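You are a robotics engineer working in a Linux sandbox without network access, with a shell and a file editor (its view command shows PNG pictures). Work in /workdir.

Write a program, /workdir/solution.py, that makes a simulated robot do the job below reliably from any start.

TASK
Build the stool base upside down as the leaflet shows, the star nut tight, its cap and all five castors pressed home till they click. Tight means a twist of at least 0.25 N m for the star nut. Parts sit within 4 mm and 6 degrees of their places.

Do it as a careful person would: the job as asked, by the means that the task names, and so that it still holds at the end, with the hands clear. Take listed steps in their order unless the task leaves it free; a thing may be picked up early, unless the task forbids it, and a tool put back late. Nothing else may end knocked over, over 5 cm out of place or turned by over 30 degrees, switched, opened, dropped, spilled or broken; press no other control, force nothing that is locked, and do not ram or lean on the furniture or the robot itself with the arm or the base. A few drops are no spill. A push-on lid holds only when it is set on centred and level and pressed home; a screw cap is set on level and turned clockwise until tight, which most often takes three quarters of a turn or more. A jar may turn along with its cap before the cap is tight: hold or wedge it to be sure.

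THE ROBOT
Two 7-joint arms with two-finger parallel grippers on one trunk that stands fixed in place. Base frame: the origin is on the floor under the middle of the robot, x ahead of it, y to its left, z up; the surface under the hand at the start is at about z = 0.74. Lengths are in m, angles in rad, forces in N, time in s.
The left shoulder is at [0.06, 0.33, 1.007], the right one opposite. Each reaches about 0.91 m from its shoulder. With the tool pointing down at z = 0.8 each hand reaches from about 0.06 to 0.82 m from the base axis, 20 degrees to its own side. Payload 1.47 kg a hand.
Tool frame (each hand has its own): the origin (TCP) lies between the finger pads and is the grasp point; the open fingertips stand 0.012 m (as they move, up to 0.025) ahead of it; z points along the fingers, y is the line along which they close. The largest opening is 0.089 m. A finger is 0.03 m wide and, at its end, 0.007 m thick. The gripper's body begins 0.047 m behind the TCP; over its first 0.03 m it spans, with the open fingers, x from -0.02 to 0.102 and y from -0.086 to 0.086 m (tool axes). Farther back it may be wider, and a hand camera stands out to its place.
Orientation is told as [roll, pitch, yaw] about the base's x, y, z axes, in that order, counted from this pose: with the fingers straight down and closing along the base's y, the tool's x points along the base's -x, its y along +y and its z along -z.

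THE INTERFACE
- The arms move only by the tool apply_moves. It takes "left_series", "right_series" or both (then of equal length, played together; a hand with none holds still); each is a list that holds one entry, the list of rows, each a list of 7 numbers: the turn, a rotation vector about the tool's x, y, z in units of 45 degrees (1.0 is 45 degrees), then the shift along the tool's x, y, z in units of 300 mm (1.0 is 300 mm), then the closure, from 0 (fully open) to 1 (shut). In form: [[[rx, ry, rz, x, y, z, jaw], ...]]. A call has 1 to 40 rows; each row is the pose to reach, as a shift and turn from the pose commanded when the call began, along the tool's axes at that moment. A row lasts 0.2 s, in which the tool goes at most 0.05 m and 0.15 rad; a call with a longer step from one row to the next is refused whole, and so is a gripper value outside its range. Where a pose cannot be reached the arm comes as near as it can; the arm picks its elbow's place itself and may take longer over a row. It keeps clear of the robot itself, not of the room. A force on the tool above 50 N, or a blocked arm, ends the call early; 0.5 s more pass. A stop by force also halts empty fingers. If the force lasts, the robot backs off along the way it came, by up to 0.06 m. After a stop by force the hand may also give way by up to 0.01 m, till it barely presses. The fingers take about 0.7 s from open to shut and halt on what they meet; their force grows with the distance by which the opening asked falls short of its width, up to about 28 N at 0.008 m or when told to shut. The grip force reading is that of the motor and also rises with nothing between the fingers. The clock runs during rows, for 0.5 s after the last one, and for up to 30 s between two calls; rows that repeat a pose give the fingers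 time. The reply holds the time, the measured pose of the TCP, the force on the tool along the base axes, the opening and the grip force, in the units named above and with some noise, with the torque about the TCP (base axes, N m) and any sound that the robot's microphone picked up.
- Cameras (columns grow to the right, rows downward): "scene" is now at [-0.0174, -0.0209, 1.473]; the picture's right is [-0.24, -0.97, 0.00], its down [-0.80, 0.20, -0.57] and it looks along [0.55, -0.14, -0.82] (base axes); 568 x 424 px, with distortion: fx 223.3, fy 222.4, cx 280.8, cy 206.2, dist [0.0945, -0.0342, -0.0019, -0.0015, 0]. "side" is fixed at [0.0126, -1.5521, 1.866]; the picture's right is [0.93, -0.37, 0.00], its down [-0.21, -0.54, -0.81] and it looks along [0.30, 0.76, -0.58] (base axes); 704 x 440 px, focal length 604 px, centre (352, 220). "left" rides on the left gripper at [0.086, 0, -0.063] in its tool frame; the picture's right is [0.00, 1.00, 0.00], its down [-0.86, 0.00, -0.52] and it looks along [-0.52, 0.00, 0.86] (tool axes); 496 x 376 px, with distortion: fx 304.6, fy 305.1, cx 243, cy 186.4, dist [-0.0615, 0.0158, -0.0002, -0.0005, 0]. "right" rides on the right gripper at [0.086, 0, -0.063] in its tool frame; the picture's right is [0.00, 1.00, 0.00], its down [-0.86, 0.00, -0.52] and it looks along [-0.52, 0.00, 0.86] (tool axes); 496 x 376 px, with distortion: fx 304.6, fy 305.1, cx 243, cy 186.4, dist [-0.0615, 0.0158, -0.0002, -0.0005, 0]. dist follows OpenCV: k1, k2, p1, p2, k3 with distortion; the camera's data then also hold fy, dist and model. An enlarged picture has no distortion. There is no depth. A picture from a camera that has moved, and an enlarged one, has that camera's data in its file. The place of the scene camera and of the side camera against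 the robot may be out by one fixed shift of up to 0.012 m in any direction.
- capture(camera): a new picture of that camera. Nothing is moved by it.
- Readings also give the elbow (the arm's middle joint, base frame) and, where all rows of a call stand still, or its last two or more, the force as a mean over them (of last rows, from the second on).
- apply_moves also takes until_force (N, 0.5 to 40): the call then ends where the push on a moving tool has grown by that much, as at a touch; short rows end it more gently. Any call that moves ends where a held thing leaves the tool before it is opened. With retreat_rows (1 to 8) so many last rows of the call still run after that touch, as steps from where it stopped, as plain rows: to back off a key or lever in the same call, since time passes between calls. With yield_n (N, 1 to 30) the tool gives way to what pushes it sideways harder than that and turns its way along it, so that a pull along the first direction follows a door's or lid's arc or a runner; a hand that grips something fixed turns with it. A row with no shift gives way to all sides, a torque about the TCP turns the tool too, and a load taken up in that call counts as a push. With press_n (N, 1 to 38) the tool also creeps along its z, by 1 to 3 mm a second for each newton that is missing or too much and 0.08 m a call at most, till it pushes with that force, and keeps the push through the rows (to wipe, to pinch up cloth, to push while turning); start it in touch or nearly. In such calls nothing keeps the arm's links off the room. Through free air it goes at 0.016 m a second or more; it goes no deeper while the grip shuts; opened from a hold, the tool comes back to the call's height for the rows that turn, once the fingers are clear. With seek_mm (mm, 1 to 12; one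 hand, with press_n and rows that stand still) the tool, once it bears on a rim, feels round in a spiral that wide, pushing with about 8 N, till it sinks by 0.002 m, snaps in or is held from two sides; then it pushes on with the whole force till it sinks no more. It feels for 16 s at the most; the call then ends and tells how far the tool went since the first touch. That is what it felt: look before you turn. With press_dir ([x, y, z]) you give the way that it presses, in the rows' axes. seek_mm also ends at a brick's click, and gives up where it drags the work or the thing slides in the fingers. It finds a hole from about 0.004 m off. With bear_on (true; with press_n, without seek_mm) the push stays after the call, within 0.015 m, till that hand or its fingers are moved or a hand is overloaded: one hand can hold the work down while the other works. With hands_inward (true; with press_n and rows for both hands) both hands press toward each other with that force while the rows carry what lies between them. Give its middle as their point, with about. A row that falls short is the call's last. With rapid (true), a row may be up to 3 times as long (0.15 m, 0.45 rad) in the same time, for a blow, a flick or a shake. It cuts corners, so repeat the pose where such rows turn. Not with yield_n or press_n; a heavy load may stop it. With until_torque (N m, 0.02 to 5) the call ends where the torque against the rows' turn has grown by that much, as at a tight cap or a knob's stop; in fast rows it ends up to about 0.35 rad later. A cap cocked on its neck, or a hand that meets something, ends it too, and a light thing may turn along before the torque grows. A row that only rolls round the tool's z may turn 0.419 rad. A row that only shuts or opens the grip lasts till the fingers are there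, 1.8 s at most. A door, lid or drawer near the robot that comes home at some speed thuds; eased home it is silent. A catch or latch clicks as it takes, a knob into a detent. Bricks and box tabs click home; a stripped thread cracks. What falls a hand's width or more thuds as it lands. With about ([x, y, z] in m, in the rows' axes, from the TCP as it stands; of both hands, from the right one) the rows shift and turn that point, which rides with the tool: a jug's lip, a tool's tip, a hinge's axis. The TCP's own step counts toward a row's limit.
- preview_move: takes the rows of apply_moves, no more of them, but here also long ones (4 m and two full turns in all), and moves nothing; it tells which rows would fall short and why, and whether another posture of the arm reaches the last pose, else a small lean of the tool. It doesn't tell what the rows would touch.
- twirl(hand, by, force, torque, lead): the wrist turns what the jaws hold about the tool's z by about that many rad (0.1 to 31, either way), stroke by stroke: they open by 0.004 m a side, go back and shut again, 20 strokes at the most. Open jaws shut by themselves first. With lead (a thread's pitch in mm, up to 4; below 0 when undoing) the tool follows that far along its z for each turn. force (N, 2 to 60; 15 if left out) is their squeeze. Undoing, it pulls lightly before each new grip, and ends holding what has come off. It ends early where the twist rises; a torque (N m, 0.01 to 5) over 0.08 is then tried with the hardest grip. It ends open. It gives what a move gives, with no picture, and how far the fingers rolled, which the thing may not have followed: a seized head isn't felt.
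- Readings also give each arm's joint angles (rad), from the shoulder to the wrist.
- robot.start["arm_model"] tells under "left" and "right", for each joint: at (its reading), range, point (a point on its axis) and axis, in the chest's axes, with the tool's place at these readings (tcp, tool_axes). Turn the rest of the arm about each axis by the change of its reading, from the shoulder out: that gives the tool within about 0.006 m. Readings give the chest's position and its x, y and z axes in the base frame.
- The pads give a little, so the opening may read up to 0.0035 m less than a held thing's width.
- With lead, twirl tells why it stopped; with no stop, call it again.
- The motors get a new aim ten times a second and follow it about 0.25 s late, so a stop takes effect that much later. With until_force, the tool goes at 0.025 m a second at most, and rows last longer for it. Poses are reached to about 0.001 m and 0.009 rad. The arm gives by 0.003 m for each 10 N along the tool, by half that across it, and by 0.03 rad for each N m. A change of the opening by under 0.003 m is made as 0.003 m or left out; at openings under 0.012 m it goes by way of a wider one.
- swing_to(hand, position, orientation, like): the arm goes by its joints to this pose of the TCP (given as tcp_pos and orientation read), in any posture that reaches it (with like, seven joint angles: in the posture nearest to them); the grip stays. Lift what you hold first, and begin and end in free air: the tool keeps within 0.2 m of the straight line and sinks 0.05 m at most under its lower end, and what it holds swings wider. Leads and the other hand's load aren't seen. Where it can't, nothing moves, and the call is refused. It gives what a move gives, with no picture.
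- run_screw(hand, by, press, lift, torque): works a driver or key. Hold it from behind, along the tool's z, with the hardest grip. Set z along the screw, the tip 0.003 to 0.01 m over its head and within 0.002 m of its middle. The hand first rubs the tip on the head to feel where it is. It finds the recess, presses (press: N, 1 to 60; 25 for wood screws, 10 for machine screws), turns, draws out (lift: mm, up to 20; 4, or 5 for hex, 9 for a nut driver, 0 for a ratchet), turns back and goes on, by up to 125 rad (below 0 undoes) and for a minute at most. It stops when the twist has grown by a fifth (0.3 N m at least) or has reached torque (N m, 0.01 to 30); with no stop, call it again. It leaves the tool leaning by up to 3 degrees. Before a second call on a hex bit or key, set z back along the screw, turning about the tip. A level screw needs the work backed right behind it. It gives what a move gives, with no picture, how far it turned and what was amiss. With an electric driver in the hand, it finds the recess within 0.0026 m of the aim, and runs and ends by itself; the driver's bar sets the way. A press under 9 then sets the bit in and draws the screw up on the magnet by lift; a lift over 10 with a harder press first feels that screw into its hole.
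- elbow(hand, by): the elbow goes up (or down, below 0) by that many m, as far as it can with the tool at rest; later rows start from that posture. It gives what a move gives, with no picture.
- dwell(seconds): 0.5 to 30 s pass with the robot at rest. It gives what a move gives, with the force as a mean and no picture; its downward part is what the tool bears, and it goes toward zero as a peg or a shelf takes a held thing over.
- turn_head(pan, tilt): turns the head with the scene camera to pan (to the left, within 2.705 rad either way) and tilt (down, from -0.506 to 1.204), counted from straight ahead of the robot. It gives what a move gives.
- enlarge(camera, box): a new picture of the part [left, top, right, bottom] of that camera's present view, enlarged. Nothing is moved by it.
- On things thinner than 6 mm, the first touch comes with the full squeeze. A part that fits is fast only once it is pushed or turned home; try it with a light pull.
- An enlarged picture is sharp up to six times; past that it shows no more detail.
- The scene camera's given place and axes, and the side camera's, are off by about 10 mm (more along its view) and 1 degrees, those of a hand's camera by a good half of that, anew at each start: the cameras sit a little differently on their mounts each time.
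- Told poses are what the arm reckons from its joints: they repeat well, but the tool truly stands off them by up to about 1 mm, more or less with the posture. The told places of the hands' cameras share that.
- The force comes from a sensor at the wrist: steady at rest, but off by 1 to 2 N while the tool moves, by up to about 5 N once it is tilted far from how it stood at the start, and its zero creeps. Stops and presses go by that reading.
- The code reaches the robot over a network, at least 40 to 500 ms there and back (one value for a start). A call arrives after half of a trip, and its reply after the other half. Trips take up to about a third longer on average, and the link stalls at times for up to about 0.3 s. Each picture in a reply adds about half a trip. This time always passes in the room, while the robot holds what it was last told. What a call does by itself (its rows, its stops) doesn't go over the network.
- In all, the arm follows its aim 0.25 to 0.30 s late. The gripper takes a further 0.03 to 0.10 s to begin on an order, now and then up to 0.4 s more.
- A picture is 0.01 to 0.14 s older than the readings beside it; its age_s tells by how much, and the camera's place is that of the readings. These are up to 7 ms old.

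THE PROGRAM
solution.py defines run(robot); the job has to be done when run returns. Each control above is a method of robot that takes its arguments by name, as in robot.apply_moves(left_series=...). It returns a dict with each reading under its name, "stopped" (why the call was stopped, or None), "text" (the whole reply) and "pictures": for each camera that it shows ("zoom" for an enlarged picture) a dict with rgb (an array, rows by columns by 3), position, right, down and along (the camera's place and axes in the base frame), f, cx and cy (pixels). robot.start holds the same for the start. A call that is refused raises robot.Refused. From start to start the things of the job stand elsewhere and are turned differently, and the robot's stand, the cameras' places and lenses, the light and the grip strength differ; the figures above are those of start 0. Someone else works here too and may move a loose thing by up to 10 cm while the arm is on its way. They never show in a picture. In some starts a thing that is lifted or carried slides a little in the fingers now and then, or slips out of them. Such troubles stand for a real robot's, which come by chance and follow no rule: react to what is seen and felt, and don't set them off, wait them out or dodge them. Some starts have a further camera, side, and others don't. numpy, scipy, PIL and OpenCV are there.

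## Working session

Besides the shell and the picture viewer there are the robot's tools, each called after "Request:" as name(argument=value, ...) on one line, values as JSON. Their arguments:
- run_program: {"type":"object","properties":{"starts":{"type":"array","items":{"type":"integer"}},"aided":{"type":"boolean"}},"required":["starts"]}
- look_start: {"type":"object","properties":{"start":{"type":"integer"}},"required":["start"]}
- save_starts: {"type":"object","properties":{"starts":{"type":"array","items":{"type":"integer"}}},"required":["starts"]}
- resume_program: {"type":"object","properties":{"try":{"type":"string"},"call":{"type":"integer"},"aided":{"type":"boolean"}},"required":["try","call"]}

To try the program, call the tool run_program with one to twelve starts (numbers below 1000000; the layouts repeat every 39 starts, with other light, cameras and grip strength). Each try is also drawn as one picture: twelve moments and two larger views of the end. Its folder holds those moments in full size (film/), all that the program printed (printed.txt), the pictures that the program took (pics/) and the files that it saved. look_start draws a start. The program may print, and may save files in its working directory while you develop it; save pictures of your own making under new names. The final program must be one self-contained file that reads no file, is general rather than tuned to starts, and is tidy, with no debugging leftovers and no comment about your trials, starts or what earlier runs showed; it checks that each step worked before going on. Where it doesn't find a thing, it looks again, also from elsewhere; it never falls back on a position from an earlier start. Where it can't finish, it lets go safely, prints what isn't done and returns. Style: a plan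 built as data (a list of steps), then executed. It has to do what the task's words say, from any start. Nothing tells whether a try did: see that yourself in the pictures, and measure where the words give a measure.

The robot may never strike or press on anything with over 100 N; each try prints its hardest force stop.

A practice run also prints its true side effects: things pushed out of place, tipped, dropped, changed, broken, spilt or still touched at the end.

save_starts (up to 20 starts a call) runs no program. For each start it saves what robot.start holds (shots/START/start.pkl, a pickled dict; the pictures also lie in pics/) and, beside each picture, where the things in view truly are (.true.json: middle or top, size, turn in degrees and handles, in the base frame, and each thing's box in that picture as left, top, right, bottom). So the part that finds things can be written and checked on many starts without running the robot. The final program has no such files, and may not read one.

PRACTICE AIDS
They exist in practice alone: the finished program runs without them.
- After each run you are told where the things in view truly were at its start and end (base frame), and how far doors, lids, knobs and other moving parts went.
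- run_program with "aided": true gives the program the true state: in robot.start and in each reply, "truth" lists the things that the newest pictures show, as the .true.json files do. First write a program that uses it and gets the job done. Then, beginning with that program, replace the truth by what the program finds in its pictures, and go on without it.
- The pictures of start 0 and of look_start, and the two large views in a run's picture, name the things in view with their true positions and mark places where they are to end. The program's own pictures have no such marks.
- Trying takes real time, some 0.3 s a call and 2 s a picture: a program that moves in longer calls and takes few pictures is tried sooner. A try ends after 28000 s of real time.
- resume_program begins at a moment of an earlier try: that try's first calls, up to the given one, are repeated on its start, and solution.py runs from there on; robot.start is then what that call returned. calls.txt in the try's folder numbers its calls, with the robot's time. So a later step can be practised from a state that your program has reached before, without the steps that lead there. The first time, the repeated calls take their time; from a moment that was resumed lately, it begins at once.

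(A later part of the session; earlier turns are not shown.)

```bash
cd /workdir/dev; cat src/45_hands.py src/40_arms.py
```

```text
WIDEST = 0.0889
CRUISE = 0.105      # a hand crosses the bench at least this high over it
FEELING_HEIGHT = 0.06       # under this height over its goal, a hand goes down by feel
LOW_CRUISE = (0.06, 0.08)       # or this high with a load, if the way is plainly free: what slips then falls less far


@lru_cache(maxsize=None)
def hand_points(gap_mm):
    """Points on the fingers at this opening, and on the rest of the hand, in the tool's frame."""
    solids = finger_solids(gap_mm * MM)
    fingers = Shape(solids[:2] + solids[3:5]).skin(3.5 * MM)
    return fingers, np.vstack([Shape([solids[2], solids[5]]).skin(8 * MM), Shape(HAND_SOLIDS).skin(14 * MM)])


@lru_cache(maxsize=None)
def skin_of(shape):
    return shape.skin(5 * MM)


def tool_at(position, yaw, lean=0.0):
    """A tool pose with the camera on the side of yaw; lean tips the fingers from straight down toward that side."""
    return shift(*position) @ turn(Z, yaw + np.pi) @ FINGERS_DOWN @ turn(Y, lean)


def camera_on(point, distance, yaw, lean):
    """The tool pose that aims its camera at a point."""
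    tool = tool_at([0, 0, 0], yaw, lean)
    camera = tool @ CAMERA_MOUNT
    return shift(*np.asarray(point) - distance * camera[:3, 2] - camera[:3, 3]) @ tool


def shunning(tools, failures, radius):
    """The cost of trying tool poses much like some that have failed; after three failures they are given up."""
    counts = np.zeros(len(tools))
    for failure in failures:
        alike = np.abs((tools[:, :3, 1:3] * failure[:3, 1:3]).sum(1)).min(1) > 0.85
        counts += alike & (length(tools[:, :3, 3] - failure[:3, 3]) < radius)
    return np.where(counts < 3, 3 * counts, np.inf)


class Terrain:
    """Heights over the bench, as they are and spread sideways, for telling what a hand would meet."""
    SPREADS = (0, 2, 4, 6, 10, 24, 64)

    def __init__(self, bench, *but, extra=()):
        self.bad_grips, self.level = bench.bad_grips, bench.level
        heights = relief([*bench.bodies(*but), *extra], bench.level)
        for leaflet in bench.all("leaflet"):
            heights[GRID[..., 0] > carry(leaflet.pose, LEAFLET.corners)[:, 0].max()] = 2.0
        self.maps = {spread: grown(heights, spread * MM / CELL) if spread < 20 else
                     cv2.dilate(heights, np.ones((spread + 1,) * 2, np.uint8)) for spread in self.SPREADS}

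    def headroom(self, poses, points, spreads):
        """For each spread and pose, how high the lowest of the points is over the terrain."""
        poses = np.asarray(poses, np.float32)
        moved = points.astype(np.float32) @ poses[:, :3, :3].transpose(0, 2, 1) + poses[:, None, :3, 3]
        index = cells(moved)
        return np.array([(moved[..., 2] - self.maps[spread][index]).min(1) for spread in spreads])

    def crowding(self, poses, gaps):
        """A cost for the hand in each pose, with its fingers at all these openings; infinite where it collides."""
        fingers, rest = (np.vstack(points) for points in zip(*(hand_points(round(gap / MM)) for gap in gaps)))
        tight = self.headroom(poses, fingers, (2, 4, 6, 10)) < 0.7 * MM
        near = self.headroom(poses, rest, (4, 10, 24))
        cost = np.array([2.0, 0.6, 0.25]) @ tight[1:] + 0.8 * (near[1] < 8 * MM) + 0.2 * (near[2] < 12 * MM)
        return np.where(tight[0] | (near[0] < 4 * MM), np.inf, cost)

    def arm_clear(self, chain, joints):
        """Whether forearm and wrist stay off the terrain and off the other shoulder in each posture."""
        links = chain.links(joints)
        return (links[..., 2] - 0.06 > self.maps[64][cells(links)]).all(1) & (chain.off_other_shoulder(joints) > 0.22)


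class Arm:
    """One arm with its gripper and camera."""

    def __init__(self, robot, name, readings):
        self.robot, self.name, self.readings = robot, name, readings
        self.side = 1 if name == "left" else -1
        self.chain, self.lens = Chain(robot.start, name), Lens()
        self.pose = self.told_pose()
        self.note_mount(robot.start["pictures"][name])
        self.jaw = 0.0
        self.sounds = ""
        self.load, self.hold = None, None       # the thing in the fingers, and its pose in the tool's frame
        self.source = None                      # where the load was taken from
        self.bad_goals = []                     # tool poses to which the arm found no way
        self.rest = tool_at([0.28, 0.56 * self.side, 1.06], 0.3 * self.side, 20 * DEG)

    def read(self, key):
        return np.array(self.readings[f"{self.name}_{key}"])

    @property
    def gap(self):
        return float(self.read("finger_gap"))

    def told_pose(self):
        pose = shift(*self.read("tcp_pos"))
        pose[:3, :3] = Rotation.from_euler("xyz", self.read("orientation")).as_matrix()
        return pose @ FINGERS_DOWN

    def note_mount(self, picture):
        self.lens.offsets.append(difference(self.told_pose() @ CAMERA_MOUNT, camera_pose(picture)))

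    def ask(self, control, **arguments):
        try:
            reply = getattr(self.robot, control)(**arguments)
        except self.robot.Refused as refusal:
            raise Refusal(f"the robot refused {control}: {refusal}") from refusal
        self.sounds += str(reply.get("heard") or "")
        return reply

    def now_at(self, pose):
        self.pose = pose
        if self.load:
            self.load.pose = pose @ self.hold

    def call(self, control, goal=None, **arguments):
        """Runs a control that moves.  The pose asked for is kept as the tool's pose if the tool got there."""
        gap, reply = self.gap, self.ask(control, **arguments)
        self.readings.update(reply)
        told = self.told_pose()
        miss = np.ones(6) if goal is None or reply["stopped"] else difference(goal, told)
        self.now_at(goal if length(miss[:3]) < 1.3 * MM and length(miss[3:]) < 0.015 else told)
        debug_call(self, control, arguments, reply)
        if self.load and self.jaw == 1 and (self.gap < 0.75 * gap or "left the tool" in str(reply["stopped"])):
            name, self.load = self.load.name, None
            raise Trouble(f"the {name} slipped out of the fingers")
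        return reply

    def move(self, goal, stride=0.04, settle=1, **options):
        """A straight move, at so many metres a row."""
        step = difference(self.pose, goal)
        count = int(np.clip(np.ceil(max(length(step[:3]) / stride, length(step[3:]) / 0.12)), 1, 40 - settle))
        scale = np.concatenate([step[3:] / (45 * DEG), step[:3] / 0.3])
        rows = [[*(scale * min(k / count, 1)).tolist(), self.jaw] for k in range(1, count + settle + 1)]
        return self.call("apply_moves", goal, **{f"{self.name}_series": [rows]}, **options)

    def glide(self, goal, stride=0.04, settle=1):
        """A straight move through free air."""
        for _ in range(2):
            stopped = self.move(goal, stride, settle)["stopped"]
            if stopped:
                break
            if apart(self.pose, goal) < 4 * MM:
                return
        raise Trouble(f"the {self.name} hand did not get where it was sent ({stopped or 'out of reach'})")

    def set_gap(self, gap):
        self.jaw = float(np.clip(1 - gap / WIDEST, 0, 1))
        return self.move(self.pose)

    def open_wide(self):
        if self.gap < WIDEST - 4 * MM:
            self.set_gap(WIDEST)

    def press(self, force, rows):
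        """Pushes straight down with this force; the arm gives more along the tool than across it."""
        self.move(self.pose, settle=rows, press_n=force, press_dir=unit(-self.pose[2, :3] * [1, 1, 1.7]).tolist())

    def seek(self):
        """Feels round for a way down."""
        self.move(self.pose, settle=4, press_n=12, press_dir=(-self.pose[2, :3]).tolist(), seek_mm=4)

    @property
    def clicked(self):
        return "click" in self.sounds or "snap" in self.sounds

    def look(self, point=None, radius=0.0):
        """A picture, enlarged about a point so that it still shows a radius round it."""
        start = self.robot.start["pictures"][self.name]
        size = np.array(start["rgb"].shape[1::-1], float)
        corner, extent = np.zeros(2), size
        if point is not None:
            local = carry(inv(self.pose @ self.lens.mount @ self.lens.error), point)
            depth = max(local[2], 0.03)
            extent = size * np.clip(2 * start["f"] * radius / depth / size[1], 0.25, 1)
            corner = np.clip([start["cx"], start["cy"]] + start["f"] * local[:2] / depth - extent / 2, 0, size - extent)
        reply = self.ask("enlarge", camera=self.name, box=np.concatenate([corner, corner + extent]).round().tolist())
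        self.note_mount(reply["pictures"]["zoom"])
        view = View(reply["pictures"]["zoom"], self.lens, self.gap)
        debug_look(self, view, reply)
        self.now_at(view.tool)
        return view

    def bulk(self):
        """Points on the hand and its load, in the tool's frame."""
        points = list(hand_points(round(self.gap / MM / 4) * 4))
        return np.vstack(points + ([carry(self.hold, skin_of(self.load.kind.shape))] if self.load else []))

    def reach(self, goals, terrain, rise=0.0):
        """The posture and the strain for each goal, which the hand is to leave again by this rise."""
        goals = np.asarray(goals)
        joints, strain = self.chain.solve(goals)
        strain[~terrain.arm_clear(self.chain, joints)] = np.inf
        if rise:
            exits = goals.copy()
            exits[:, :3, 3] += rise * way_out(goals)
            above, arrived = self.chain.descend(exits, joints, 10, 0.08)
            strain = np.where(arrived, np.maximum(strain, self.chain.strain(above)), np.inf)
        return joints, strain + shunning(goals, self.bad_goals, 0.08)

    def swing(self, goal, joints, splits=4):
        """Goes to a goal by the joints; a swing that the robot refuses is made in halves."""
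        angles = Rotation.from_matrix((goal @ FINGERS_DOWN)[:3, :3]).as_euler("xyz")
        try:
            reply = self.call("swing_to", hand=self.name, position=goal[:3, 3].tolist(),
                              orientation=angles.tolist(), like=joints.tolist())
        except Refusal:
            debug("refused", splits, self.read("joint angles"), joints)
            if not splits:
                raise
            half = (self.read("joint angles") + joints) / 2
            self.swing(self.chain.forward(half[None])[0][0], half, splits - 1)
            return self.swing(goal, joints, splits - 1)
        if reply["stopped"] or apart(self.pose, goal) > 6 * MM:
            raise Trouble(f"the {self.name} arm did not swing through ({reply['stopped']})")

    def unwind(self):
        """Rolls the wrist away from the end of its range."""
        angle = self.read("joint angles")[6]
        excess = angle - np.clip(angle, self.chain.low[6] + 0.6, self.chain.high[6] - 0.6)
        if excess:
            self.move(self.pose @ turn(Z, -excess * self.chain.axes[6] @ self.chain.tool[:3, 2]))

    def risen(self, pose, posture, height):
        """The pose and posture over a pose that put hand and load this high, drawn in if the arm is stretched."""
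        rise = max(0.0, height - carry(pose, self.bulk())[:, 2].min())
        inward = unit((self.chain.points[0] - pose[:3, 3]) * [1, 1, 0])
        poses = np.array([shift(*rise * (Z + share * inward)) @ pose for share in (0, 0.4, 0.8)])
        postures, arrived = self.chain.descend(poses, np.tile(posture, (3, 1)), 10, 0.0)
        return (poses[arrived.argmax()], postures[arrived.argmax()]) if arrived.any() else None

    def way_to(self, goal, posture, detour, height, terrain):
        """Stops (pose, posture) on a way that crosses at this height; none if it does not keep off the terrain."""
        stops = [self.risen(self.pose, self.read("joint angles"), terrain.level + height),
                 *((pose, self.chain.solve([pose])[0][0]) for pose in detour),
                 self.risen(goal, posture, terrain.level + height)]
        if not all(stops):
            return []
        way = np.vstack([np.linspace(a, b, 30) for (_, a), (_, b) in zip(stops[:-1], stops[1:])])
        room = terrain.headroom(self.chain.forward(way)[0], self.bulk(), (24,))[0]
        needed = 0.018 if height < CRUISE else min(0.012, room[0] - 0.002, room[-1] - 0.002)
        return stops if room.min() > needed and terrain.arm_clear(self.chain, way[2:-2]).all() else []

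    def travel(self, goal, terrain):
        """Up, across by the joints and down to a goal."""
        postures, strain = self.chain.solve([goal])
        if np.isinf(strain[0]):
            lower = self.chain.solve([backed(goal, -FEELING_HEIGHT)])[0]
            postures, arrived = self.chain.descend(goal[None], lower, 12, 0.05)
            if not arrived[0]:
                raise Trouble(f"the {self.name} hand cannot reach its goal")
        detours = [[]] + [[tool_at([0.42, y * self.side, 1.08], yaw)] for y in (0.3, 0.1) for yaw in (0.0, 1.6, -1.6)]
        low_ways = [([], height) for height in LOW_CRUISE if self.load]
        for detour, height in low_ways + list(itertools.product(detours, CRUISE + np.array([0.0, 0.04, 0.09]))):
            stops = self.way_to(goal, postures[0], detour, height, terrain)
            if not stops:
                continue
            if self.load: debug("carry", height, len(detour))
            if apart(stops[0][0], self.pose) > 2 * MM:
                self.glide(stops[0][0], 0.03, 0)
            try:
                for stop in stops[1:]:
                    self.swing(*stop)
            except Refusal:
                continue
            if apart(goal, self.pose) > 3 * MM:
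                self.glide(goal, 0.03)
            return
        raise Trouble(f"no free way for the {self.name} hand")


# ----------------------------------------------------------------------------------------------- arms

FINGERS_DOWN = turn(Y, np.pi)
EASY_POSTURE = np.array([0.5, 0.3, -0.15, 1.5, 0.0, 1.2, 0.0])
POSTURE_WEIGHT = np.array([0.0, 0.0, 1.0, 0.0, 0.25, 0.0, 0.0])


class Chain:
    """The joints of one arm; works on many postures at once."""

    def __init__(self, start, hand):
        model = start["arm_model"][hand]
        chest = frame(start["chest position"], *np.array(start["chest axes"]))
        self.zero = np.array(model["at"])
        self.low, self.high = np.array(model["range"]).T
        self.points = carry(chest, model["point"])
        self.axes = unit(np.array(model["axis"]) @ chest[:3, :3].T)
        self.tool = chest @ frame(model["tcp"], *np.array(model["tool_axes"]))
        self.tool[:3, :3] = Rotation.from_matrix(self.tool[:3, :3]).as_matrix()

    def forward(self, joints):
        """Tool poses, and a point and the direction of each joint's axis."""
        poses = np.tile(np.eye(4), (len(joints), 1, 1))
        points, axes = [], []
        for point, axis, angles in zip(self.points, self.axes, (joints - self.zero).T):
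            points.append(poses[:, :3, :3] @ point + poses[:, :3, 3])
            axes.append(poses[:, :3, :3] @ axis)
            link = np.tile(np.eye(4), (len(joints), 1, 1))
            link[:, :3, :3] = Rotation.from_rotvec(angles[:, None] * axis).as_matrix()
            link[:, :3, 3] = point - link[:, :3, :3] @ point
            poses = poses @ link
        return poses @ self.tool, np.stack(points, 1), np.stack(axes, 1)

    def links(self, joints):
        """Points along the forearm and the wrist in each posture."""
        _, points, _ = self.forward(joints)
        shares = np.linspace(0, 1, 5)[:, None]
        return np.concatenate([points[:, None, a] * (1 - shares) + points[:, None, b] * shares
                               for a, b in ((3, 5), (5, 6))], 1)

    def off_other_shoulder(self, joints):
        return length(self.links(joints) - self.points[0] * [1, -1, 1]).min(1)

    def descend(self, goals, joints, rounds, margin):
        """Damped least squares from the given postures; tells which of them arrive."""
        for k in range(rounds + 1):
            poses, points, axes = self.forward(joints)
            error = np.hstack([goals[:, :3, 3] - poses[:, :3, 3],
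                               0.25 * rotvec(goals[:, :3, :3] @ poses[:, :3, :3].transpose(0, 2, 1))])
            if k == rounds:
                return joints, length(error) < 1.5 * MM
            jacobian = np.concatenate([np.cross(axes, poses[:, None, :3, 3] - points), 0.25 * axes], 2)
            if 2 * k > rounds:      # joints that have run into their stops are left there
                jacobian *= (np.minimum(joints - self.low, self.high - joints) > margin + 1e-6)[..., None]
            ease = 0.3 * POSTURE_WEIGHT * (EASY_POSTURE - joints) * (k < rounds - 5)
            error -= np.einsum("nji,nj->ni", jacobian, ease)
            square = jacobian.transpose(0, 2, 1) @ jacobian + 4e-4 * np.eye(6)
            step = ease + (jacobian @ np.linalg.solve(square, error[..., None]))[..., 0]
            step *= np.minimum(1, 0.6 / (np.abs(step).max(1, keepdims=True) + 1e-9))
            joints = np.clip(joints + step, self.low + margin, self.high - margin)

    def solve(self, goals):
        """The easiest posture for each goal, and its strain (infinite where it is out of reach)."""
        goals = np.asarray(goals)
        seeds = np.tile(EASY_POSTURE, (3 * len(goals), 1))
        seeds[:, 6] = np.tile([-2.1, 0.0, 2.1], len(goals))
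        joints, arrived = self.descend(np.repeat(goals, 3, 0), seeds, 24, 0.12)
        strain = np.where(arrived, self.strain(joints), np.inf).reshape(-1, 3)
        best = np.arange(len(goals)), strain.argmin(1)
        return joints.reshape(-1, 3, 7)[best], strain[best]

    def strain(self, joints):
        """Grows near the joints' stops, with the arm stretched, twisted or crossed, the wrist bent back or at the trunk."""
        room = np.minimum(joints - self.low, self.high - joints)
        cramped = (np.clip(1 - room / 0.5, 0, 1) ** 2).sum(1)
        stretched = np.clip(1 - (joints[:, 3] - 0.4) / 0.6, 0, 2) ** 2
        twisted = (POSTURE_WEIGHT * (joints - EASY_POSTURE) ** 2).sum(1)
        hugged = np.clip((0.36 - length(self.forward(joints)[1][:, 5, :2])) / 0.1, 0, 2) ** 2
        bent_back = np.clip((0.3 - joints[:, 5]) / 0.5, 0, 1)
        crossed = np.clip((0.29 - self.off_other_shoulder(joints)) / 0.06, 0, 2) ** 2
        return cramped + 2 * stretched + 0.3 * twisted + 3 * hugged + bent_back + 2 * crossed
```

```bash
cd /workdir/dev; cat src/50_plan.py
```

```text
# ------------------------------------------------------------------------------------------- planning

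SLOTS = [turn(Z, 72 * DEG * k) @ shift(0.120) for k in range(5)]
STACK = {"plate": 38 * MM, "washer": 51 * MM, "nut": 53.5 * MM, "cap": 68.5 * MM}
SOCKET = np.array([75, 0, 30]) * MM
STEM_ROOT = np.array([17, 0, -33]) * MM
# The point with which each part enters the assembly, and how far it then sinks.
MOUTH = {"leg": np.array([-80, 0, 7]) * MM, "castor": np.array([17, 0, -53]) * MM, **dict.fromkeys(STACK, np.zeros(3))}
ENTRY = {"leg": 31 * MM, "castor": 20 * MM, **{name: 76 * MM - height for name, height in STACK.items()}}
TURNING_HAND = Shape([drum(112, 0, 420)])       # the space that a hand sweeps as it turns the nut
SAFE_MARGIN = 0.12          # loads are carried and set down this far inside the bench's edge, where they can be
MOST_LEAN = 62 * DEG        # of the fingers, from straight down
SHORT_DROP = 7 * MM         # a thing that is set down tilted may fall this far, as the fingers meet the bench first
WASHER_DROP = 0.01          # the fingertips reach under the washer, so it is let go up to this high over its seat


def spun_like(place, pose, pivot):
    """A place, turned about the upright line through a pivot so that it heads like a pose."""
    return turned_at(place, turn(Z, rotvec(pose @ inv(place))[2]), carry(place, pivot))


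def places_for(name, bench):
    """The poses, in the hub's frame, that the next part of a kind may take."""
    fitted = bench.fitted(name)
    if name == "leg":
        return [slot for slot in SLOTS if all(apart(slot, leg.place) > 0.05 for leg in fitted)]
    if name == "castor":
        sockets = [carry(leg.place, SOCKET) for leg in bench.all("leg")]
        return [shift(*socket) @ turn(Z, yaw) @ shift(*-STEM_ROOT) for socket in sockets
                for yaw in np.arange(0, 360, 20) * DEG
                if all(length(carry(castor.place, STEM_ROOT) - socket) > 0.05 for castor in fitted)]
    return [shift(z=STACK[name]) @ turn(Z, yaw) for yaw in np.arange(0, 360, 20) * DEG]


def home_place(thing):
    """The place of a fitted part once it is all the way down."""
    name, mouth = thing.name, MOUTH[thing.name]
    height = {"leg": 0.0, "castor": SOCKET[2] - STEM_ROOT[2], **STACK}[name] + mouth[2]
    return lifted(thing.place, height - carry(thing.place, mouth)[2])


def pinches(thing):
    """Ways to pinch a thing, in its frame and in mm: middle, closing line, width, points of contact, cost."""
    def patch(u, us, v, vs):
        return np.array([a * u + b * v for a in us for b in vs])

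    name, up = thing.name, thing.pose[2, :3]
    if name == "leg":
        found = []
        for x in (-40, -28, -15, 0, 15, 30, 42):
            width, height, cost, along = 29 - 0.063 * x, 31.3 - 0.0965 * x, abs(x + 20) / 50, range(-14, 15, 4)
            found += [([x, 0, height - 5.8 if up[2] > 0 else 7], Y, width, patch(X, along, Z, range(-8, 6, 2)), cost),
                      ([x, 11 * np.sign(up[1]), height / 2], Z, height, patch(X, along, Y, range(-3, 4)), cost)]
        return found
    if name == "castor":
        found = [([0, 0, 0], Y, 47, patch(X, range(-12, 13, 4), Z, range(-12, 13, 4)), 0.2)] * int(abs(up[1]) < 0.7)
        for angle in np.arange(0, 180, 15) * DEG:
            line = turn(Y, angle)[:3, 0]
            for offset in (0, 8 * np.sign(up[1])):
                found.append(([0, offset, 0], line, 51, patch(Y, np.arange(-21, 22, 3) - offset, X, [0]),
                              0.02 * abs(offset)))
        return found + [([17, 0, -43], line, 10, patch(Z, range(-8, 9, 2), X, [0]), 5.0) for line in (X, Y)]
    width, low, high = {"hub": (10, 50, 75), "plate": (40, 3, 13), "washer": (30, 0, 2), "nut": (42, 6, 14),
                        "cap": (18, 0, 8.7)}[name]
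    contact = patch(Z, np.linspace(low - high, high - low, 9) / 2, X, [0])
    if name == "nut":
        return [(turn(Z, a)[:3, 0] * 1.1 + [0, 0, 10], turn(Z, a)[:3, 0], width,
                 patch(Z, range(-4, 5), turn(Z, a)[:3, 1], [-9, 9]), 0.0) for a in np.arange(0, 360, 72) * DEG]
    level = heading(np.cross(up, Z)) if abs(up[2]) < 0.99 else 0.0
    return [([0, 0, (low + high) / 2], turn(Z, level + a)[:3, 0], width, contact, 0.0)
            for a in np.arange(0, 180, 20) * DEG]


@dataclass
class Grasp:
    tool: np.ndarray        # the tool's pose in the thing's frame
    width: float
    opening: float
    cost: float


def hand_poses(thing, middle, line, width, contact):
    """Tool poses, in a thing's frame, that lay the pads on a pinch; their costs, and which are much alike."""
    up = thing.pose[2, :3]
    down = unit(line * (line @ up) - up)
    if thing.kind.period < 360 and abs(up[2]) > 0.7:
        down = -np.sign(up[2]) * Z
    tools, costs, sorts = [], [], []
    for sign, lean in itertools.product((1, -1), (0, 15, -15, 30, -30, 45, -45, 55, -55)):
        axes = frame(np.multiply(middle, MM), np.cross(sign * line, down), sign * line, down) @ turn(Y, lean * DEG)
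        local = contact @ axes[:3, :3]
        for depth, side in itertools.product((0, 1, 2, 3.5, 5, 8, 12, 17), (0, 6, -6, 9, -9, 12, -12) if lean else (0,)):
            held = ((local[:, 2] < depth - 0.5) & (np.abs(local[:, 0] + side) < 14.5)).mean()
            if held > (0.2 if thing.name == "washer" else 0.35) and depth < local[:, 2].max() + 7:
                tools.append(axes @ shift(-side * MM, 0, depth * MM - finger_reach(width * MM)))
                costs.append(2 * (1 - held) + 0.02 * abs(side) + 0.4 / (depth + 1))
                sorts.append((sign, lean, depth, side) if thing.name == "cap" else (sign, lean))
    return np.array(tools), np.array(costs), sorts


def grasps(thing, terrain):
    """The grasps of a thing that are clear of it and of all else, also on the hand's way to them."""
    found, own = [], Terrain(Bench(0.0))
    for middle, line, width, contact, cost in pinches(thing):
        slope = abs(line @ thing.pose[2, :3])
        if slope > 0.73:
            continue
        tools, costs, sorts = hand_poses(thing, middle, line, width, contact)
        if not len(tools):
            continue
        poses = thing.pose @ tools
        squared = turned_at(thing.pose, swing(way_out(poses[0]), Z), thing.middle)
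        own.maps[0] = relief([(thing.kind.shape, squared)], 0.0)
        best, openings = np.full(len(tools), np.inf), np.zeros(len(tools))
        for spare, extra in ((14, 0.0), (7, 0.5)):
            gaps = (width + 5) * MM, (width + spare) * MM
            fingers = np.vstack([points for gap in gaps for points in hand_points(round(gap / MM))])
            crowding = extra + terrain.crowding(poses, gaps)
            if slope > 0.1:
                crowding = np.maximum(crowding, terrain.crowding(shift(*0.025 * way_out(poses[0])) @ poses, gaps))
            crowding[own.headroom(squared @ tools, fingers, (0,))[0] < 0.5 * MM] = np.inf
            openings[crowding < best] = gaps[1]
            best = np.minimum(best, crowding)
        costs, taken = costs + best + cost + 3 * slope + shunning(poses, terrain.bad_grips, 0.025), set()
        for k in np.argsort(costs):
            if np.isfinite(costs[k]) and sorts[k] not in taken:
                taken.add(sorts[k])
                found.append(Grasp(tools[k], width * MM, openings[k], costs[k]))
    return found


def rolled(options, leg, terrain):
    """Grasps over a leg's edges, for where it lies too far off for the hand to stand square over it."""
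    found = [Grasp(turned_at(grasp.tool, turn(X, roll * DEG), carry(grasp.tool, [0, 0, 0.015])),
                   grasp.width + 0.14 * abs(roll) * MM, grasp.width + 26 * MM, grasp.cost + abs(roll) / 8)
             for grasp in options for roll in (10, -10, 17, -17, 24, -24)]
    return [grasp for grasp in found
            if np.isfinite(terrain.crowding([leg.pose @ grasp.tool], (grasp.width + 5 * MM, grasp.opening))[0])]


def lean_of(tools):
    """The angle between the fingers and straight down."""
    return np.arccos(np.clip(-tools[..., 2, 2], -1, 1))


def fitting_cost(name, grasp):
    """How ill a grasp suits the fitting of a part; infinite where it will not do."""
    lean = lean_of(grasp.tool)
    if name == "leg":
        slot_off_view = np.arccos(unit(carry(inv(grasp.tool @ CAMERA_MOUNT), [-0.085, 0, 0]))[2]) - 26 * DEG
        unfit = lean > 35 * DEG or grasp.tool[0, 0] > 0 or slot_off_view > 15 * DEG
        return np.inf if unfit else 2 * lean + 5 * max(slot_off_view, 0)
    if name == "castor":
        sight = unit(carry(grasp.tool, CAMERA_MOUNT[:3, 3]) - MOUTH[name])
        beside_stem = MOUTH[name] + 6 * MM * unit(sight * [1, 1, 0]) + 8 * MM * Z
        hidden = np.isfinite(CASTOR.entry(beside_stem[None], sight[None], -1 * MM)[0]) or sight[2] < 0.2
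        return np.inf if lean > 62 * DEG or hidden or grasp.width < 0.02 else 1.2 * lean + 3 * abs(grasp.tool[2, 1])
    if name == "cap" and carry(grasp.tool, hand_points(18)[0])[:, 2].min() < 1.5 * MM:
        return np.inf
    return np.inf if lean > {"nut": 1, "cap": 17}.get(name, 32) * DEG else 3 * lean


@dataclass
class Transfer:
    arm: Arm
    thing: Thing
    grasp: Grasp
    goal: int       # index into the goals that were offered
    cost: float


def plan_transfer(arms, thing, goals, terrain, fitting, goal_costs=0.0):
    """The best hand, grasp and goal for taking a thing to one of some poses, or None."""
    if not len(goals):
        return None
    options = [replace(grasp, cost=grasp.cost + (fitting_cost(thing.name, grasp) if fitting else 0))
               for grasp in grasps(thing, terrain)]
    options = [grasp for grasp in options if np.isfinite(grasp.cost)]
    goals = shift(z=WASHER_DROP * (thing.name == "washer")) @ np.asarray(goals)
    best = best_transfer(arms, thing, options, goals, goal_costs, terrain)
    if best is None and thing.name == "leg" and not fitting:
        return best_transfer(arms, thing, rolled(options, thing, terrain), goals, goal_costs, terrain)
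    return best


def best_transfer(arms, thing, options, goals, goal_costs, terrain):
    best = None
    for arm in arms if options else []:
        picks = thing.pose @ np.array([grasp.tool for grasp in options])
        costs = arm.reach(picks, terrain, CRUISE)[1] + [grasp.cost for grasp in options] + 0.6 * lean_of(picks)
        pairs = []
        for k in np.argsort(costs):
            if np.isinf(costs[k]) or len({pair[1] for pair in pairs}) == 40:
                break
            places = goals @ options[k].tool
            usable = np.flatnonzero(lean_of(places) < MOST_LEAN)[:300]
            if len(usable):
                gaps = options[k].width, options[k].width + 8 * MM
                total = costs[k] + (0.6 * lean_of(places) + goal_costs)[usable] + terrain.crowding(places[usable], gaps)
                pairs += [(cost, k, goal) for cost, goal in zip(total, usable) if np.isfinite(cost)]
        pairs.sort()
        for start in range(0, min(len(pairs), 600), 150):
            batch = pairs[start:start + 150]
            if best and batch[0][0] >= best.cost:
                break
            strains = arm.reach([goals[goal] @ options[k].tool for _, k, goal in batch], terrain, CRUISE)[1]
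            for (cost, k, goal), strain in zip(batch, strains):
                if cost + strain < (best.cost if best else np.inf):
                    best = Transfer(arm, thing, options[k], goal, cost + strain)
    return best


def plan_tightening(bench, arms):
    """The hand that is to turn the nut and the side of its camera; the leg that the other holds, and how."""
    hub, terrain = bench.hub.pose, Terrain(bench)
    holds = []
    for leg in bench.all("leg"):
        around = Terrain(bench, leg, extra=[(TURNING_HAND, hub)])
        holds += [(leg, grasp) for grasp in grasps(leg, around) if grasp.tool[0, 3] > 0.025]
    yaws = np.arange(0, 360, 30) * DEG
    choices = []
    for turner, holder in (arms, arms[::-1]) if holds else []:
        joints, strain = turner.reach([tool_at(hub[:3, 3] + 0.085 * Z, yaw) for yaw in yaws], terrain, 0.05)
        postures, costs = holder.reach([leg.pose @ grasp.tool for leg, grasp in holds], terrain, CRUISE)
        turning = turner.chain.links(joints)[strain.argmin()]
        between = length(holder.chain.links(postures)[:, :, None] - turning).min((1, 2))
        costs += strain.min() + [grasp.cost + lean_of(grasp.tool) for _, grasp in holds] + 30 * np.clip(0.26 - between, 0, 1)
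        choices.append((costs.min(), turner, yaws[strain.argmin()], *holds[costs.argmin()]))
        debug("tightening", turner.name, costs.min(), between[costs.argmin()], lean_of(choices[-1][-1].tool) / DEG)
    cost, *choice = min(choices, key=lambda item: item[0], default=(np.inf,))
    if np.isinf(cost):
        raise Trouble("there is no way to hold the base and turn the nut")
    return choice


def star_points():
    """Points along the finished base, in the hub's frame, and the room that each needs round it."""
    radii = np.array([60, 75, 90, 105, 120, 135, 150, 165, 180, 195])
    rooms = np.array([24, 36, 38, 38, 38, 30, 22, 20, 20, 22])
    points = np.vstack([[0, 0, 0], *fivefold([np.outer(radii, X)])])
    return points * MM, np.concatenate([[68], np.tile(rooms, 5)]) * MM


def in_the_way(bench, pose, hub_only=False):
    """The loose parts that lie where a base with its hub in this pose is to be built."""
    points, rooms = star_points()
    count = 1 if hub_only else None

    def hinders(thing):
        if (room_in(~footprint([thing.body]))[cells(carry(pose, points[:count]))] < rooms[:count] - 5 * MM).any():
            return True
        hemmed_in = not hub_only and thing.name != "leg" and length((thing.middle - pose[:3, 3])[:2]) < 0.22
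        return hemmed_in and not grasps(thing, Terrain(Bench(bench.level), extra=finished_base(pose)))

    return [thing for thing in bench.things if thing.free and thing.name != "hub" and hinders(thing)]


def choose_site(bench, arms):
    """Where to build: on the bench, within reach, off the fixtures, with the least to clear away."""
    points, rooms = star_points()
    hub = bench.hub.pose
    x, y, yaw = np.mgrid[0.34:0.70:0.01, -0.24:0.24:0.01, 0:72 * DEG:4 * DEG].reshape(3, -1)
    x, y, yaw = np.append(x, hub[0, 3]), np.append(y, hub[1, 3]), np.append(yaw, heading(hub[:3, 0]))
    spots = (x + 1j * y)[:, None] + np.exp(1j * yaw)[:, None] * (points[:, 0] + 1j * points[:, 1])
    index = cells(np.stack([spots.real, spots.imag], -1))
    cost = np.where(np.arange(len(x)) < len(x) - 1, 1.2, 0.0)
    cost += 100 * np.clip(0.03 - room_in(bench.top)[index].min(1), 0, 1) + 50 * (room_in(bench.top)[index].min(1) < 0.012)
    for arm in arms:
        stretch = np.abs(spots - complex(*arm.chain.points[0, :2]))
        cost += 25 * np.clip(stretch[:, 0] - 0.57, 0, 1) + 10 * np.clip(0.3 - stretch.min(1), 0, 1)
    for thing in bench.things:
        if thing is bench.hub:
            continue
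        spare = (room_in(~footprint([thing.body]))[index] - rooms).min(1)
        if thing.kind.loose:
            under_hub = room_in(~footprint([thing.body]))[index[0][:, 0], index[1][:, 0]] < rooms[0]
            cost += np.where(under_hub | (thing.name != "leg"), 1.0, 0.3) * (spare < 0)
        else:
            wanted = 0.05 if thing.name == "leaflet" else 0.01
            cost += 50 * (spare < -4 * MM) + 1.0 * np.clip(1 - spare / wanted, 0, 2)
    best = cost.argmin()
    debug("site", x[best], y[best], yaw[best] / DEG, cost[best], "stay", cost[-1])
    return shift(x[best], y[best], bench.level) @ turn(Z, yaw[best])


def finished_base(site):
    """The bodies of the hub, its legs and the plate as they will stand."""
    return [(HUB, site), (PLATE, lifted(site, STACK["plate"]))] + [(LEG, site @ slot) for slot in SLOTS]


def spare_places(bench, arms, thing, site):
    """Roomy poses within easy reach in which a thing may be set aside, and their costs: the best way up first."""
    kind = thing.kind
    taken = footprint(bench.bodies(thing))
    if site is not None:
        taken |= footprint(finished_base(site), 0.012) | (length(GRID - site[:2, 3]) < 0.15)
    on_top = room_in(bench.top)
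    room = np.minimum(room_in(~taken), on_top + 0.02) * (on_top > 0.015)
    shoulders = np.array([arm.chain.points[0, :2] for arm in arms])
    stretch = np.clip(np.min([np.abs(length(GRID - shoulder) - 0.45) for shoulder in shoulders], 0) - 0.08, 0, 1)
    merit = np.minimum(room, kind.shape.radius + 0.05) - 0.5 * stretch - 0.05 * length(GRID - thing.middle[:2])
    merit -= 0.2 * np.clip(SAFE_MARGIN - on_top, 0, 1) + (on_top < 0.04)
    spots = []
    for _ in range(14):
        spots.append(np.unravel_index(merit.argmax(), merit.shape))
        merit[length(GRID - GRID[spots[-1]]) < 0.07] = -np.inf
    spins = np.arange(0, 360 if kind.period else 180, kind.period or 20) * DEG
    ways = [[turn(X, sign * tilt * DEG) @ turn(Z, spin) for sign in (1, -1) for spin in spins] if tilt else [UPRIGHT]
            for tilt in kind.tilts if tilt == kind.tilts[0] or (tilt + 20) * DEG < tilt_of(thing.pose)]
    for rests in ways + [[thing.pose]]:
        poses, costs = [], []
        for spot, rest, yaw in itertools.product(spots, rests, np.arange(0, 360, 30) * DEG):
            pose = kind.resting(rest, *GRID[spot], bench.level + SHORT_DROP * (rest is not UPRIGHT), yaw)
            spare = room[cells(carry(pose, skin_of(kind.shape)))].min()
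            if spare > 0.008:
                outward = unit(GRID[spot] - shoulders[length(shoulders - GRID[spot]).argmin()])
                poses.append(pose)
                costs.append(2.5 * max(1 - spare / 0.05, 0) + 12 * stretch[spot] + 0.8 * pose[:2, 2] @ outward
                             + length(GRID[spot] - thing.middle[:2]))
        if poses:
            yield np.array(poses), np.array(costs)
```

```bash
cd /workdir/dev; cat src/60_seeing.py
```

```text
# --------------------------------------------------------------------------------------------- seeing

SURVEY = {"left": [(0.42, 0.12), (0.70, 0.12), (0.70, 0.40), (0.42, 0.40)],
          "right": [(0.42, -0.48), (0.70, -0.48), (0.70, -0.18), (0.42, -0.18)]}
SURVEY_VARIANTS = [(0, 0, 0), (0.03, -0.04, 8 * DEG), (-0.05, 0.04, -8 * DEG)]
STRAIGHT_DOWN = 31 * DEG        # the lean at which a hand's camera looks straight down
IN_FINGERS = np.array([1.2 * MM, 1.2 * MM, 1.2 * MM, 1 * DEG, 4 * DEG, 3 * DEG])
SHIFTED = np.array([5 * MM, 5 * MM, 0.3 * MM, 0.05 * DEG, 0.05 * DEG, 3 * DEG])
SIDEWAYS = np.array([0.003 * MM, 3 * MM, 2 * MM, 0.02 * DEG, 0.02 * DEG, 0.02 * DEG])


class Lookout:
    """The two arms, and what their cameras have shown of the bench."""

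    def __init__(self, robot):
        self.readings = dict(robot.start)
        self.arms = [Arm(robot, name, self.readings) for name in HANDS]
        self.bench = Bench(0.74)
        self.calibrated = False
        self.surveys = 0
        self.mirages = []       # things that a closer look did not find; the next survey passes them over

    def terrain(self, *but, extra=()):
        return Terrain(self.bench, *but, *[arm.load for arm in self.arms], extra=extra)

    def other(self, arm):
        return self.arms[arm is self.arms[0]]

    def nearest_arm(self, thing):
        return min(self.arms, key=lambda arm: length(arm.chain.points[0] - thing.middle))

    def park(self, arm):
        if apart(arm.pose, arm.rest) > 0.02:
            arm.travel(arm.rest, self.terrain())

    def travel(self, arm, goal):
        self.park(self.other(arm))
        load = arm.load
        try:
            arm.travel(goal, self.terrain())
        except Trouble:
            if arm.load is load:
                arm.bad_goals.append(goal)
            raise

    def viewpoints(self, arm, point, distance, *but):
        """Tool poses from which the camera sees a point freely, the directions of sight, and their costs."""
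        terrain = self.terrain(*but)
        poses = np.array([camera_on(point, distance, yaw * DEG, lean * DEG)
                          for yaw in range(0, 360, 30) for lean in (45, 31, 15, 0, -15)])
        sights = (poses @ CAMERA_MOUNT)[:, :3, 2]
        joints, costs = arm.reach(poses, terrain, 0.03)
        costs += self.terrain().crowding(shift(z=-0.015) @ poses, [WIDEST]) + 0.8 * length(sights[:, :2])
        rays = point - sights[:, None] * np.linspace(0.015, distance, 30)[:, None]
        costs += 2.0 * (rays[..., 2] < terrain.maps[6][cells(rays)]).any(1)
        return poses, sights, costs + 0.12 * length(joints - arm.read("joint angles"))

    def close_views(self, arm, point, radius, count, *but):
        """Close pictures of a point and a radius round it, from different sides; none if it is out of reach."""
        arm.open_wide()
        poses, sights, costs = self.viewpoints(arm, point, 0.17 + 0.5 * radius, *but)
        if np.isinf(costs.min()):
            poses, sights, costs = self.viewpoints(arm, point, 0.30, *but)
        views = []
        while len(views) < count and np.isfinite(costs.min()):
            best = costs.argmin()
            self.travel(arm, poses[best])
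            views.append(arm.look(point, radius + 0.02))
            costs = costs + 6 * np.clip(0.65 - length(sights - sights[best]), 0, 1)
        return views

    def two_views(self, thing, arm=None):
        return self.close_views(arm or self.nearest_arm(thing), thing.middle, thing.kind.shape.radius, 2, thing)

    def photograph_bench(self):
        """Pictures of the whole bench, each time from other places."""
        views = []
        ahead, aside, lean = SURVEY_VARIANTS[self.surveys % len(SURVEY_VARIANTS)]
        self.surveys += 1
        for arm in self.arms:
            self.park(self.other(arm))
            arm.open_wide()
            for x, y in SURVEY[arm.name]:
                self.travel(arm, camera_on([x + ahead, y + aside, self.bench.level], 0.42, 0.0, STRAIGHT_DOWN + lean))
                views.append(arm.look())
            if arm.lens.bench_hue is None:
                arm.lens.bench_hue = learn_bench_hue(views[-4:], self.bench.level)
        return views

    def calibrate_camera(self, arm, survey):
        """Sees the hub from all sides, and works out from that how the camera sits on the hand."""
        hub = self.bench.hub
        poses, _, costs = self.viewpoints(arm, hub.middle, 0.21, hub)
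        offsets = (poses @ CAMERA_MOUNT)[:, :3, :3].reshape(len(poses), -1)
        views = [view for view in survey if view.lens is arm.lens and view.shows(view.project(hub.middle), 40)]
        novelty = np.full(len(poses), 2.5)
        for _ in range(5):
            best = np.argmin(np.where(costs < 3.5, costs, np.inf) * 0.3 - novelty)
            novelty = np.minimum(novelty, length(offsets - offsets[best]) + length(poses[:, :3, 2] - poses[best, :3, 2]))
            self.travel(arm, poses[best])
            views.append(arm.look(hub.middle, 0.095))
        guesses = [lifted(hub.pose, z * MM) @ turn(Z, yaw * DEG) for z in (-14, -7, 0, 7, 14) for yaw in (-3, 0, 3)]
        fits = [(view, *locate(alone(HUB), guesses, [view], 0.04, LEVEL, keep=2)) for view in views]
        for view, pose, agreement in fits:
            debug_fit("cal", [view], [(HUB, pose)])
        good = [(view, pose) for view, pose, agreement in fits if agreement > 0.45]
        if len(good) < 4:
            raise Trouble("the hub was not seen well enough to calibrate on")
        error, pose, misses = calibrate(*zip(*good), self.bench.level)
        debug("calibration", arm.name, (difference(np.eye(4), error) * 1000).round(1), pose[:3, 3], misses.round(1), np.round([f[2] for f in fits], 2))
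        if np.sort(misses)[-2] > 4.0:
            raise Trouble("the views of the hub disagree")
        arm.lens.error, hub.pose = error, pose
        return pose[2, 3]

    def get_bearings(self):
        """Surveys the bench and calibrates both cameras."""
        bench = self.bench
        views = self.photograph_bench()
        bench.things = []
        bench.find_top(views, 25)
        for name in ("leaflet", "hub"):
            bench.find(KINDS[name], views, calibrated=False)
        bench.level = np.mean([self.calibrate_camera(arm, views) for arm in self.arms[::-1]])
        bench.hub.pose[2, 3], bench.hub.sure = bench.level, True
        bench.find_top(views, 8)
        self.calibrated = True
        self.take_stock(views, [bench.hub])

    def take_stock(self, views, known):
        """Finds all but the known things, and looks closer at what matches poorly."""
        bench = self.bench
        bench.things, mirages, self.mirages = known, self.mirages, []
        for _ in range(3):
            for kind in KINDS.values():
                bench.find(kind, views, mirages)
            doubtful = [thing for thing in bench.things if thing.free and not thing.sure and thing.score < 0.75]
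            unreal = [thing for thing in doubtful if not self.examine(thing)]
            if not unreal:
                return
            mirages += unreal
            bench.things = [thing for thing in bench.things if thing not in unreal]

    def find_base(self, views):
        """Finds the hub with all that is fitted to it, which may have been moved."""
        bench = self.bench
        members = [(thing.kind.shape, thing.place) for thing in bench.assembly()]
        near = facing(views, bench.hub.middle)
        pose, agreement = fit(members, bench.hub.pose, near, RESTING)
        guesses = [bench.hub.pose @ turn(Z, yaw * DEG) for yaw in range(-60, 61, 2)]
        moved, better = locate(members, guesses, near, 0.11, RESTING)
        debug("resurvey", (difference(bench.hub.pose, pose) * 1000).round(1), agreement, (difference(bench.hub.pose, moved) * 1000).round(1), better)
        if max(agreement, better) < 0.3:
            raise Trouble("the base was not found again")
        pose = moved if better > agreement + 0.03 else pose
        if length(difference(bench.hub.pose, pose) * [1, 1, 0, 0, 0, 0.12]) > 2.5 * MM:
            bench.move_assembly(pose)

    def examine(self, thing, arm=None):
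        """Looks closely at a loose thing and finds how it lies; tells whether it is there."""
        kind, bench = thing.kind, self.bench
        views = self.two_views(thing, arm)
        if not views:
            return False
        members, others = alone(kind.shape), bench.bodies(thing)
        x, y = thing.middle[:2]
        yaws = heading(thing.pose[:3, 0]) + LEG_YAWS if kind.name == "leg" else None
        pose, agreement = locate(members, bench.guesses(kind, x, y, thing, yaws=yaws), views, 0.015, RESTING, others)
        debug("examine", kind.name, carry(pose, kind.middle), round(tilt_of(pose) / DEG), agreement)
        leaning = [fit(members, start, views, LOOSE, others) for start in (pose, thing.pose)]
        if agreement < 0.62:
            guesses = [kind.resting(way, x, y, level) for way in kind.any_way(pose) for level in bench.supports(x, y, thing)]
            leaning += [locate(members, guesses, order, 0.022, LOOSE, others, 8) for order in (views, views[::-1])]
        free, better = best_of(leaning, members, views, others)
        rise = np.abs(carry(free, kind.shape.corners) - carry(pose, kind.shape.corners))[:, 2].max()
        debug("   leaning", carry(free, kind.middle), round(tilt_of(free) / DEG), better, rise)
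        if better > agreement + 0.05 and rise > 2.5 * MM:
            pose, agreement = free, better
        debug_fit("exam", views, [(kind.shape, pose)], others)
        if agreement > 0.45:
            thing.pose, thing.sure = pose, True
        return agreement > 0.45

    def make_sure(self, thing, arm=None):
        if not thing.sure and not self.examine(thing, arm):
            self.mirages.append(thing)
            raise Trouble(f"the {thing.name} is not where it was seen")

    def see_core(self, view):
        """Corrects the pose of the base by its hub, plate and washer; the plate hides how the hub is turned."""
        bench = self.bench
        core = [thing for thing in bench.assembly() if thing.name in ("hub", "plate", "washer")]
        members, others = [(thing.kind.shape, thing.place) for thing in core], bench.bodies(*core)
        if len(visible_edges(view, [thing.body for thing in core], others)[0]) < 16:       # the load hides them
            return
        freedom = SHIFTED * [1, 1, 1, 1, 1, 0.002 if bench.fitted("plate") else 1]
        pose, agreement = fit(members, bench.hub.pose, [view], freedom, others)
        debug("core", (difference(bench.hub.pose, pose) * 1000).round(2), agreement)
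        debug_fit("base", [view], [(s, pose @ p) for s, p in members], others)
        if agreement < 0.4:
            raise Trouble("the base is not where it was seen")
        bench.move_assembly(pose)

    def see_leg(self, leg, views, side_on=False):
        """Corrects the place of a fitted leg, which has some play in its slot; side on, a picture shows no depth."""
        members, others = alone(LEG), self.bench.bodies(leg)
        axes = turn(Z, heading(carry(leg.pose, SOCKET) - views[0].pose[:3, 3]))[:3, :3]
        fits = [fit(members, leg.pose, views, SIDEWAYS if side_on else SHIFTED, others, axes=axes)]
        if not side_on:
            guesses = [leg.pose @ turn(Z, yaw * DEG) for yaw in range(-6, 7)]
            fits.append(locate(members, guesses, views, 0.016, SHIFTED, others, 3))
        pose, agreement = best_of(fits, members, views, others)
        debug("leg", (difference(leg.pose, pose) * 1000).round(2), np.array([f[1] for f in fits]))
        debug_fit("leg", views, [(LEG, pose)], others)
        if agreement < 0.35:
            raise Trouble("a leg is not where it was fitted")
        leg.pose, leg.place = pose, inv(self.bench.hub.pose) @ pose

    def see_socket(self, place, view, side_on):
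        """The place of a castor, as corrected by a picture of its socket."""
        root = carry(self.bench.hub.pose @ place, STEM_ROOT)
        leg = min(self.bench.all("leg"), key=lambda leg: length(carry(leg.pose, SOCKET) - root))
        self.see_leg(leg, [view], side_on)
        return shift(*carry(leg.place, SOCKET) - carry(place, STEM_ROOT)) @ place

    def see_seat(self, thing, place, views):
        """Looks for a part on its way into a place; if it is there, it counts as fitted as it stands."""
        kind, bench = thing.kind, self.bench
        mouth = shift(*MOUTH[kind.name])
        members, others = [(kind.shape, inv(mouth))], bench.bodies(thing)
        seat = bench.hub.pose @ place @ mouth
        guesses = [lifted(seat, height) @ turn(Z, yaw) for height in np.arange(0, ENTRY[kind.name], 2.5 * MM)
                   for yaw in ((-2 * DEG, 0, 2 * DEG) if kind.name == "leg" else kind.yaws(UPRIGHT, 9))]
        play = (2.5 if kind.name == "castor" else 1.0 if kind.name == "leg" or len(views) > 1 else 0.2) * MM
        freedom = np.array([play, play, 8 * MM, *np.multiply([1, 4, 15] if kind.name == "leg" else [0.1, 0.1, 15], DEG)])
        axes, stray = seat[:3, :3], 0.013 if kind.name == "castor" else 1.3 * MM + play     # a push may shift the base
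        starts = [seat, *slide(members, guesses, views[0], stray, others)[:4]] if views else [seat]
        pose, agreement = best_of([fit(members, start, views, freedom, others, axes=axes) for start in starts],
                                  members, views, others)
        off = pose[:3, 3] - seat[:3, 3]
        debug("seat", kind.name, (off * 1000).round(2), tilt_of(pose) / DEG, agreement)
        debug_fit("seat", views, [(kind.shape, pose @ inv(mouth))], others)
        if agreement < 0.42 or length(off[:2]) > stray + 1.7 * MM or not -3 * MM - play < off[2] < ENTRY[kind.name] - 1 * MM:
            return False
        thing.pose = pose @ inv(mouth)
        thing.place = inv(bench.hub.pose) @ thing.pose
        return True

    def see_load(self, arm, view):
        """Corrects the pose of the load in the fingers, where the picture shows it clearly otherwise."""
        thing, others = arm.load, self.bench.bodies(arm.load)
        members, axes = alone(thing.kind.shape), view.tool[:3, :3]
        size = min(1.0, thing.kind.shape.radius / 0.05) ** 2        # a small thing shows little of its tilt
        freedom = IN_FINGERS * [1, 1, 1, size, size, size]
        kept = fit(members, thing.pose, [view], freedom / 1000, others, (0.7,))[1]
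        fits = [(thing.pose, kept + 0.02), fit(members, thing.pose, [view], freedom, others, axes=axes)]
        if max(agreement for _, agreement in fits) < 0.62:
            rolls = (-24, -17, -10, 10, 17, 24) if thing.name == "leg" else ()
            slips = [Y * angle for angle in range(-42, 43, 6)] + [X * angle for angle in rolls]
            turned = [turned_at(thing.pose, turn(axes @ slip, DEG), carry(view.tool, 0.01 * Z)) for slip in slips]
            guesses = [shift(*depth * MM * view.pose[:3, 2]) @ pose for depth in range(-9, 34, 3) for pose in turned]
            for slid in slide(members, guesses, view, 0.016, others, level=False)[:10]:
                pose, agreement = fit(members, slid, [view], freedom, others, axes=axes)
                fits.append((pose, agreement - 0.08))
        pose, agreement = max(fits, key=lambda item: item[1])
        debug("load", (difference(view.tool, pose @ inv(arm.hold)) * 1000).round(2), agreement, kept)
        debug_fit("load", [view], [(thing.kind.shape, pose)], others)
        if agreement < 0.38:
            raise Trouble(f"the {thing.name} is not in the fingers as it was taken")
        thing.pose, arm.hold = pose, inv(view.tool) @ pose
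```

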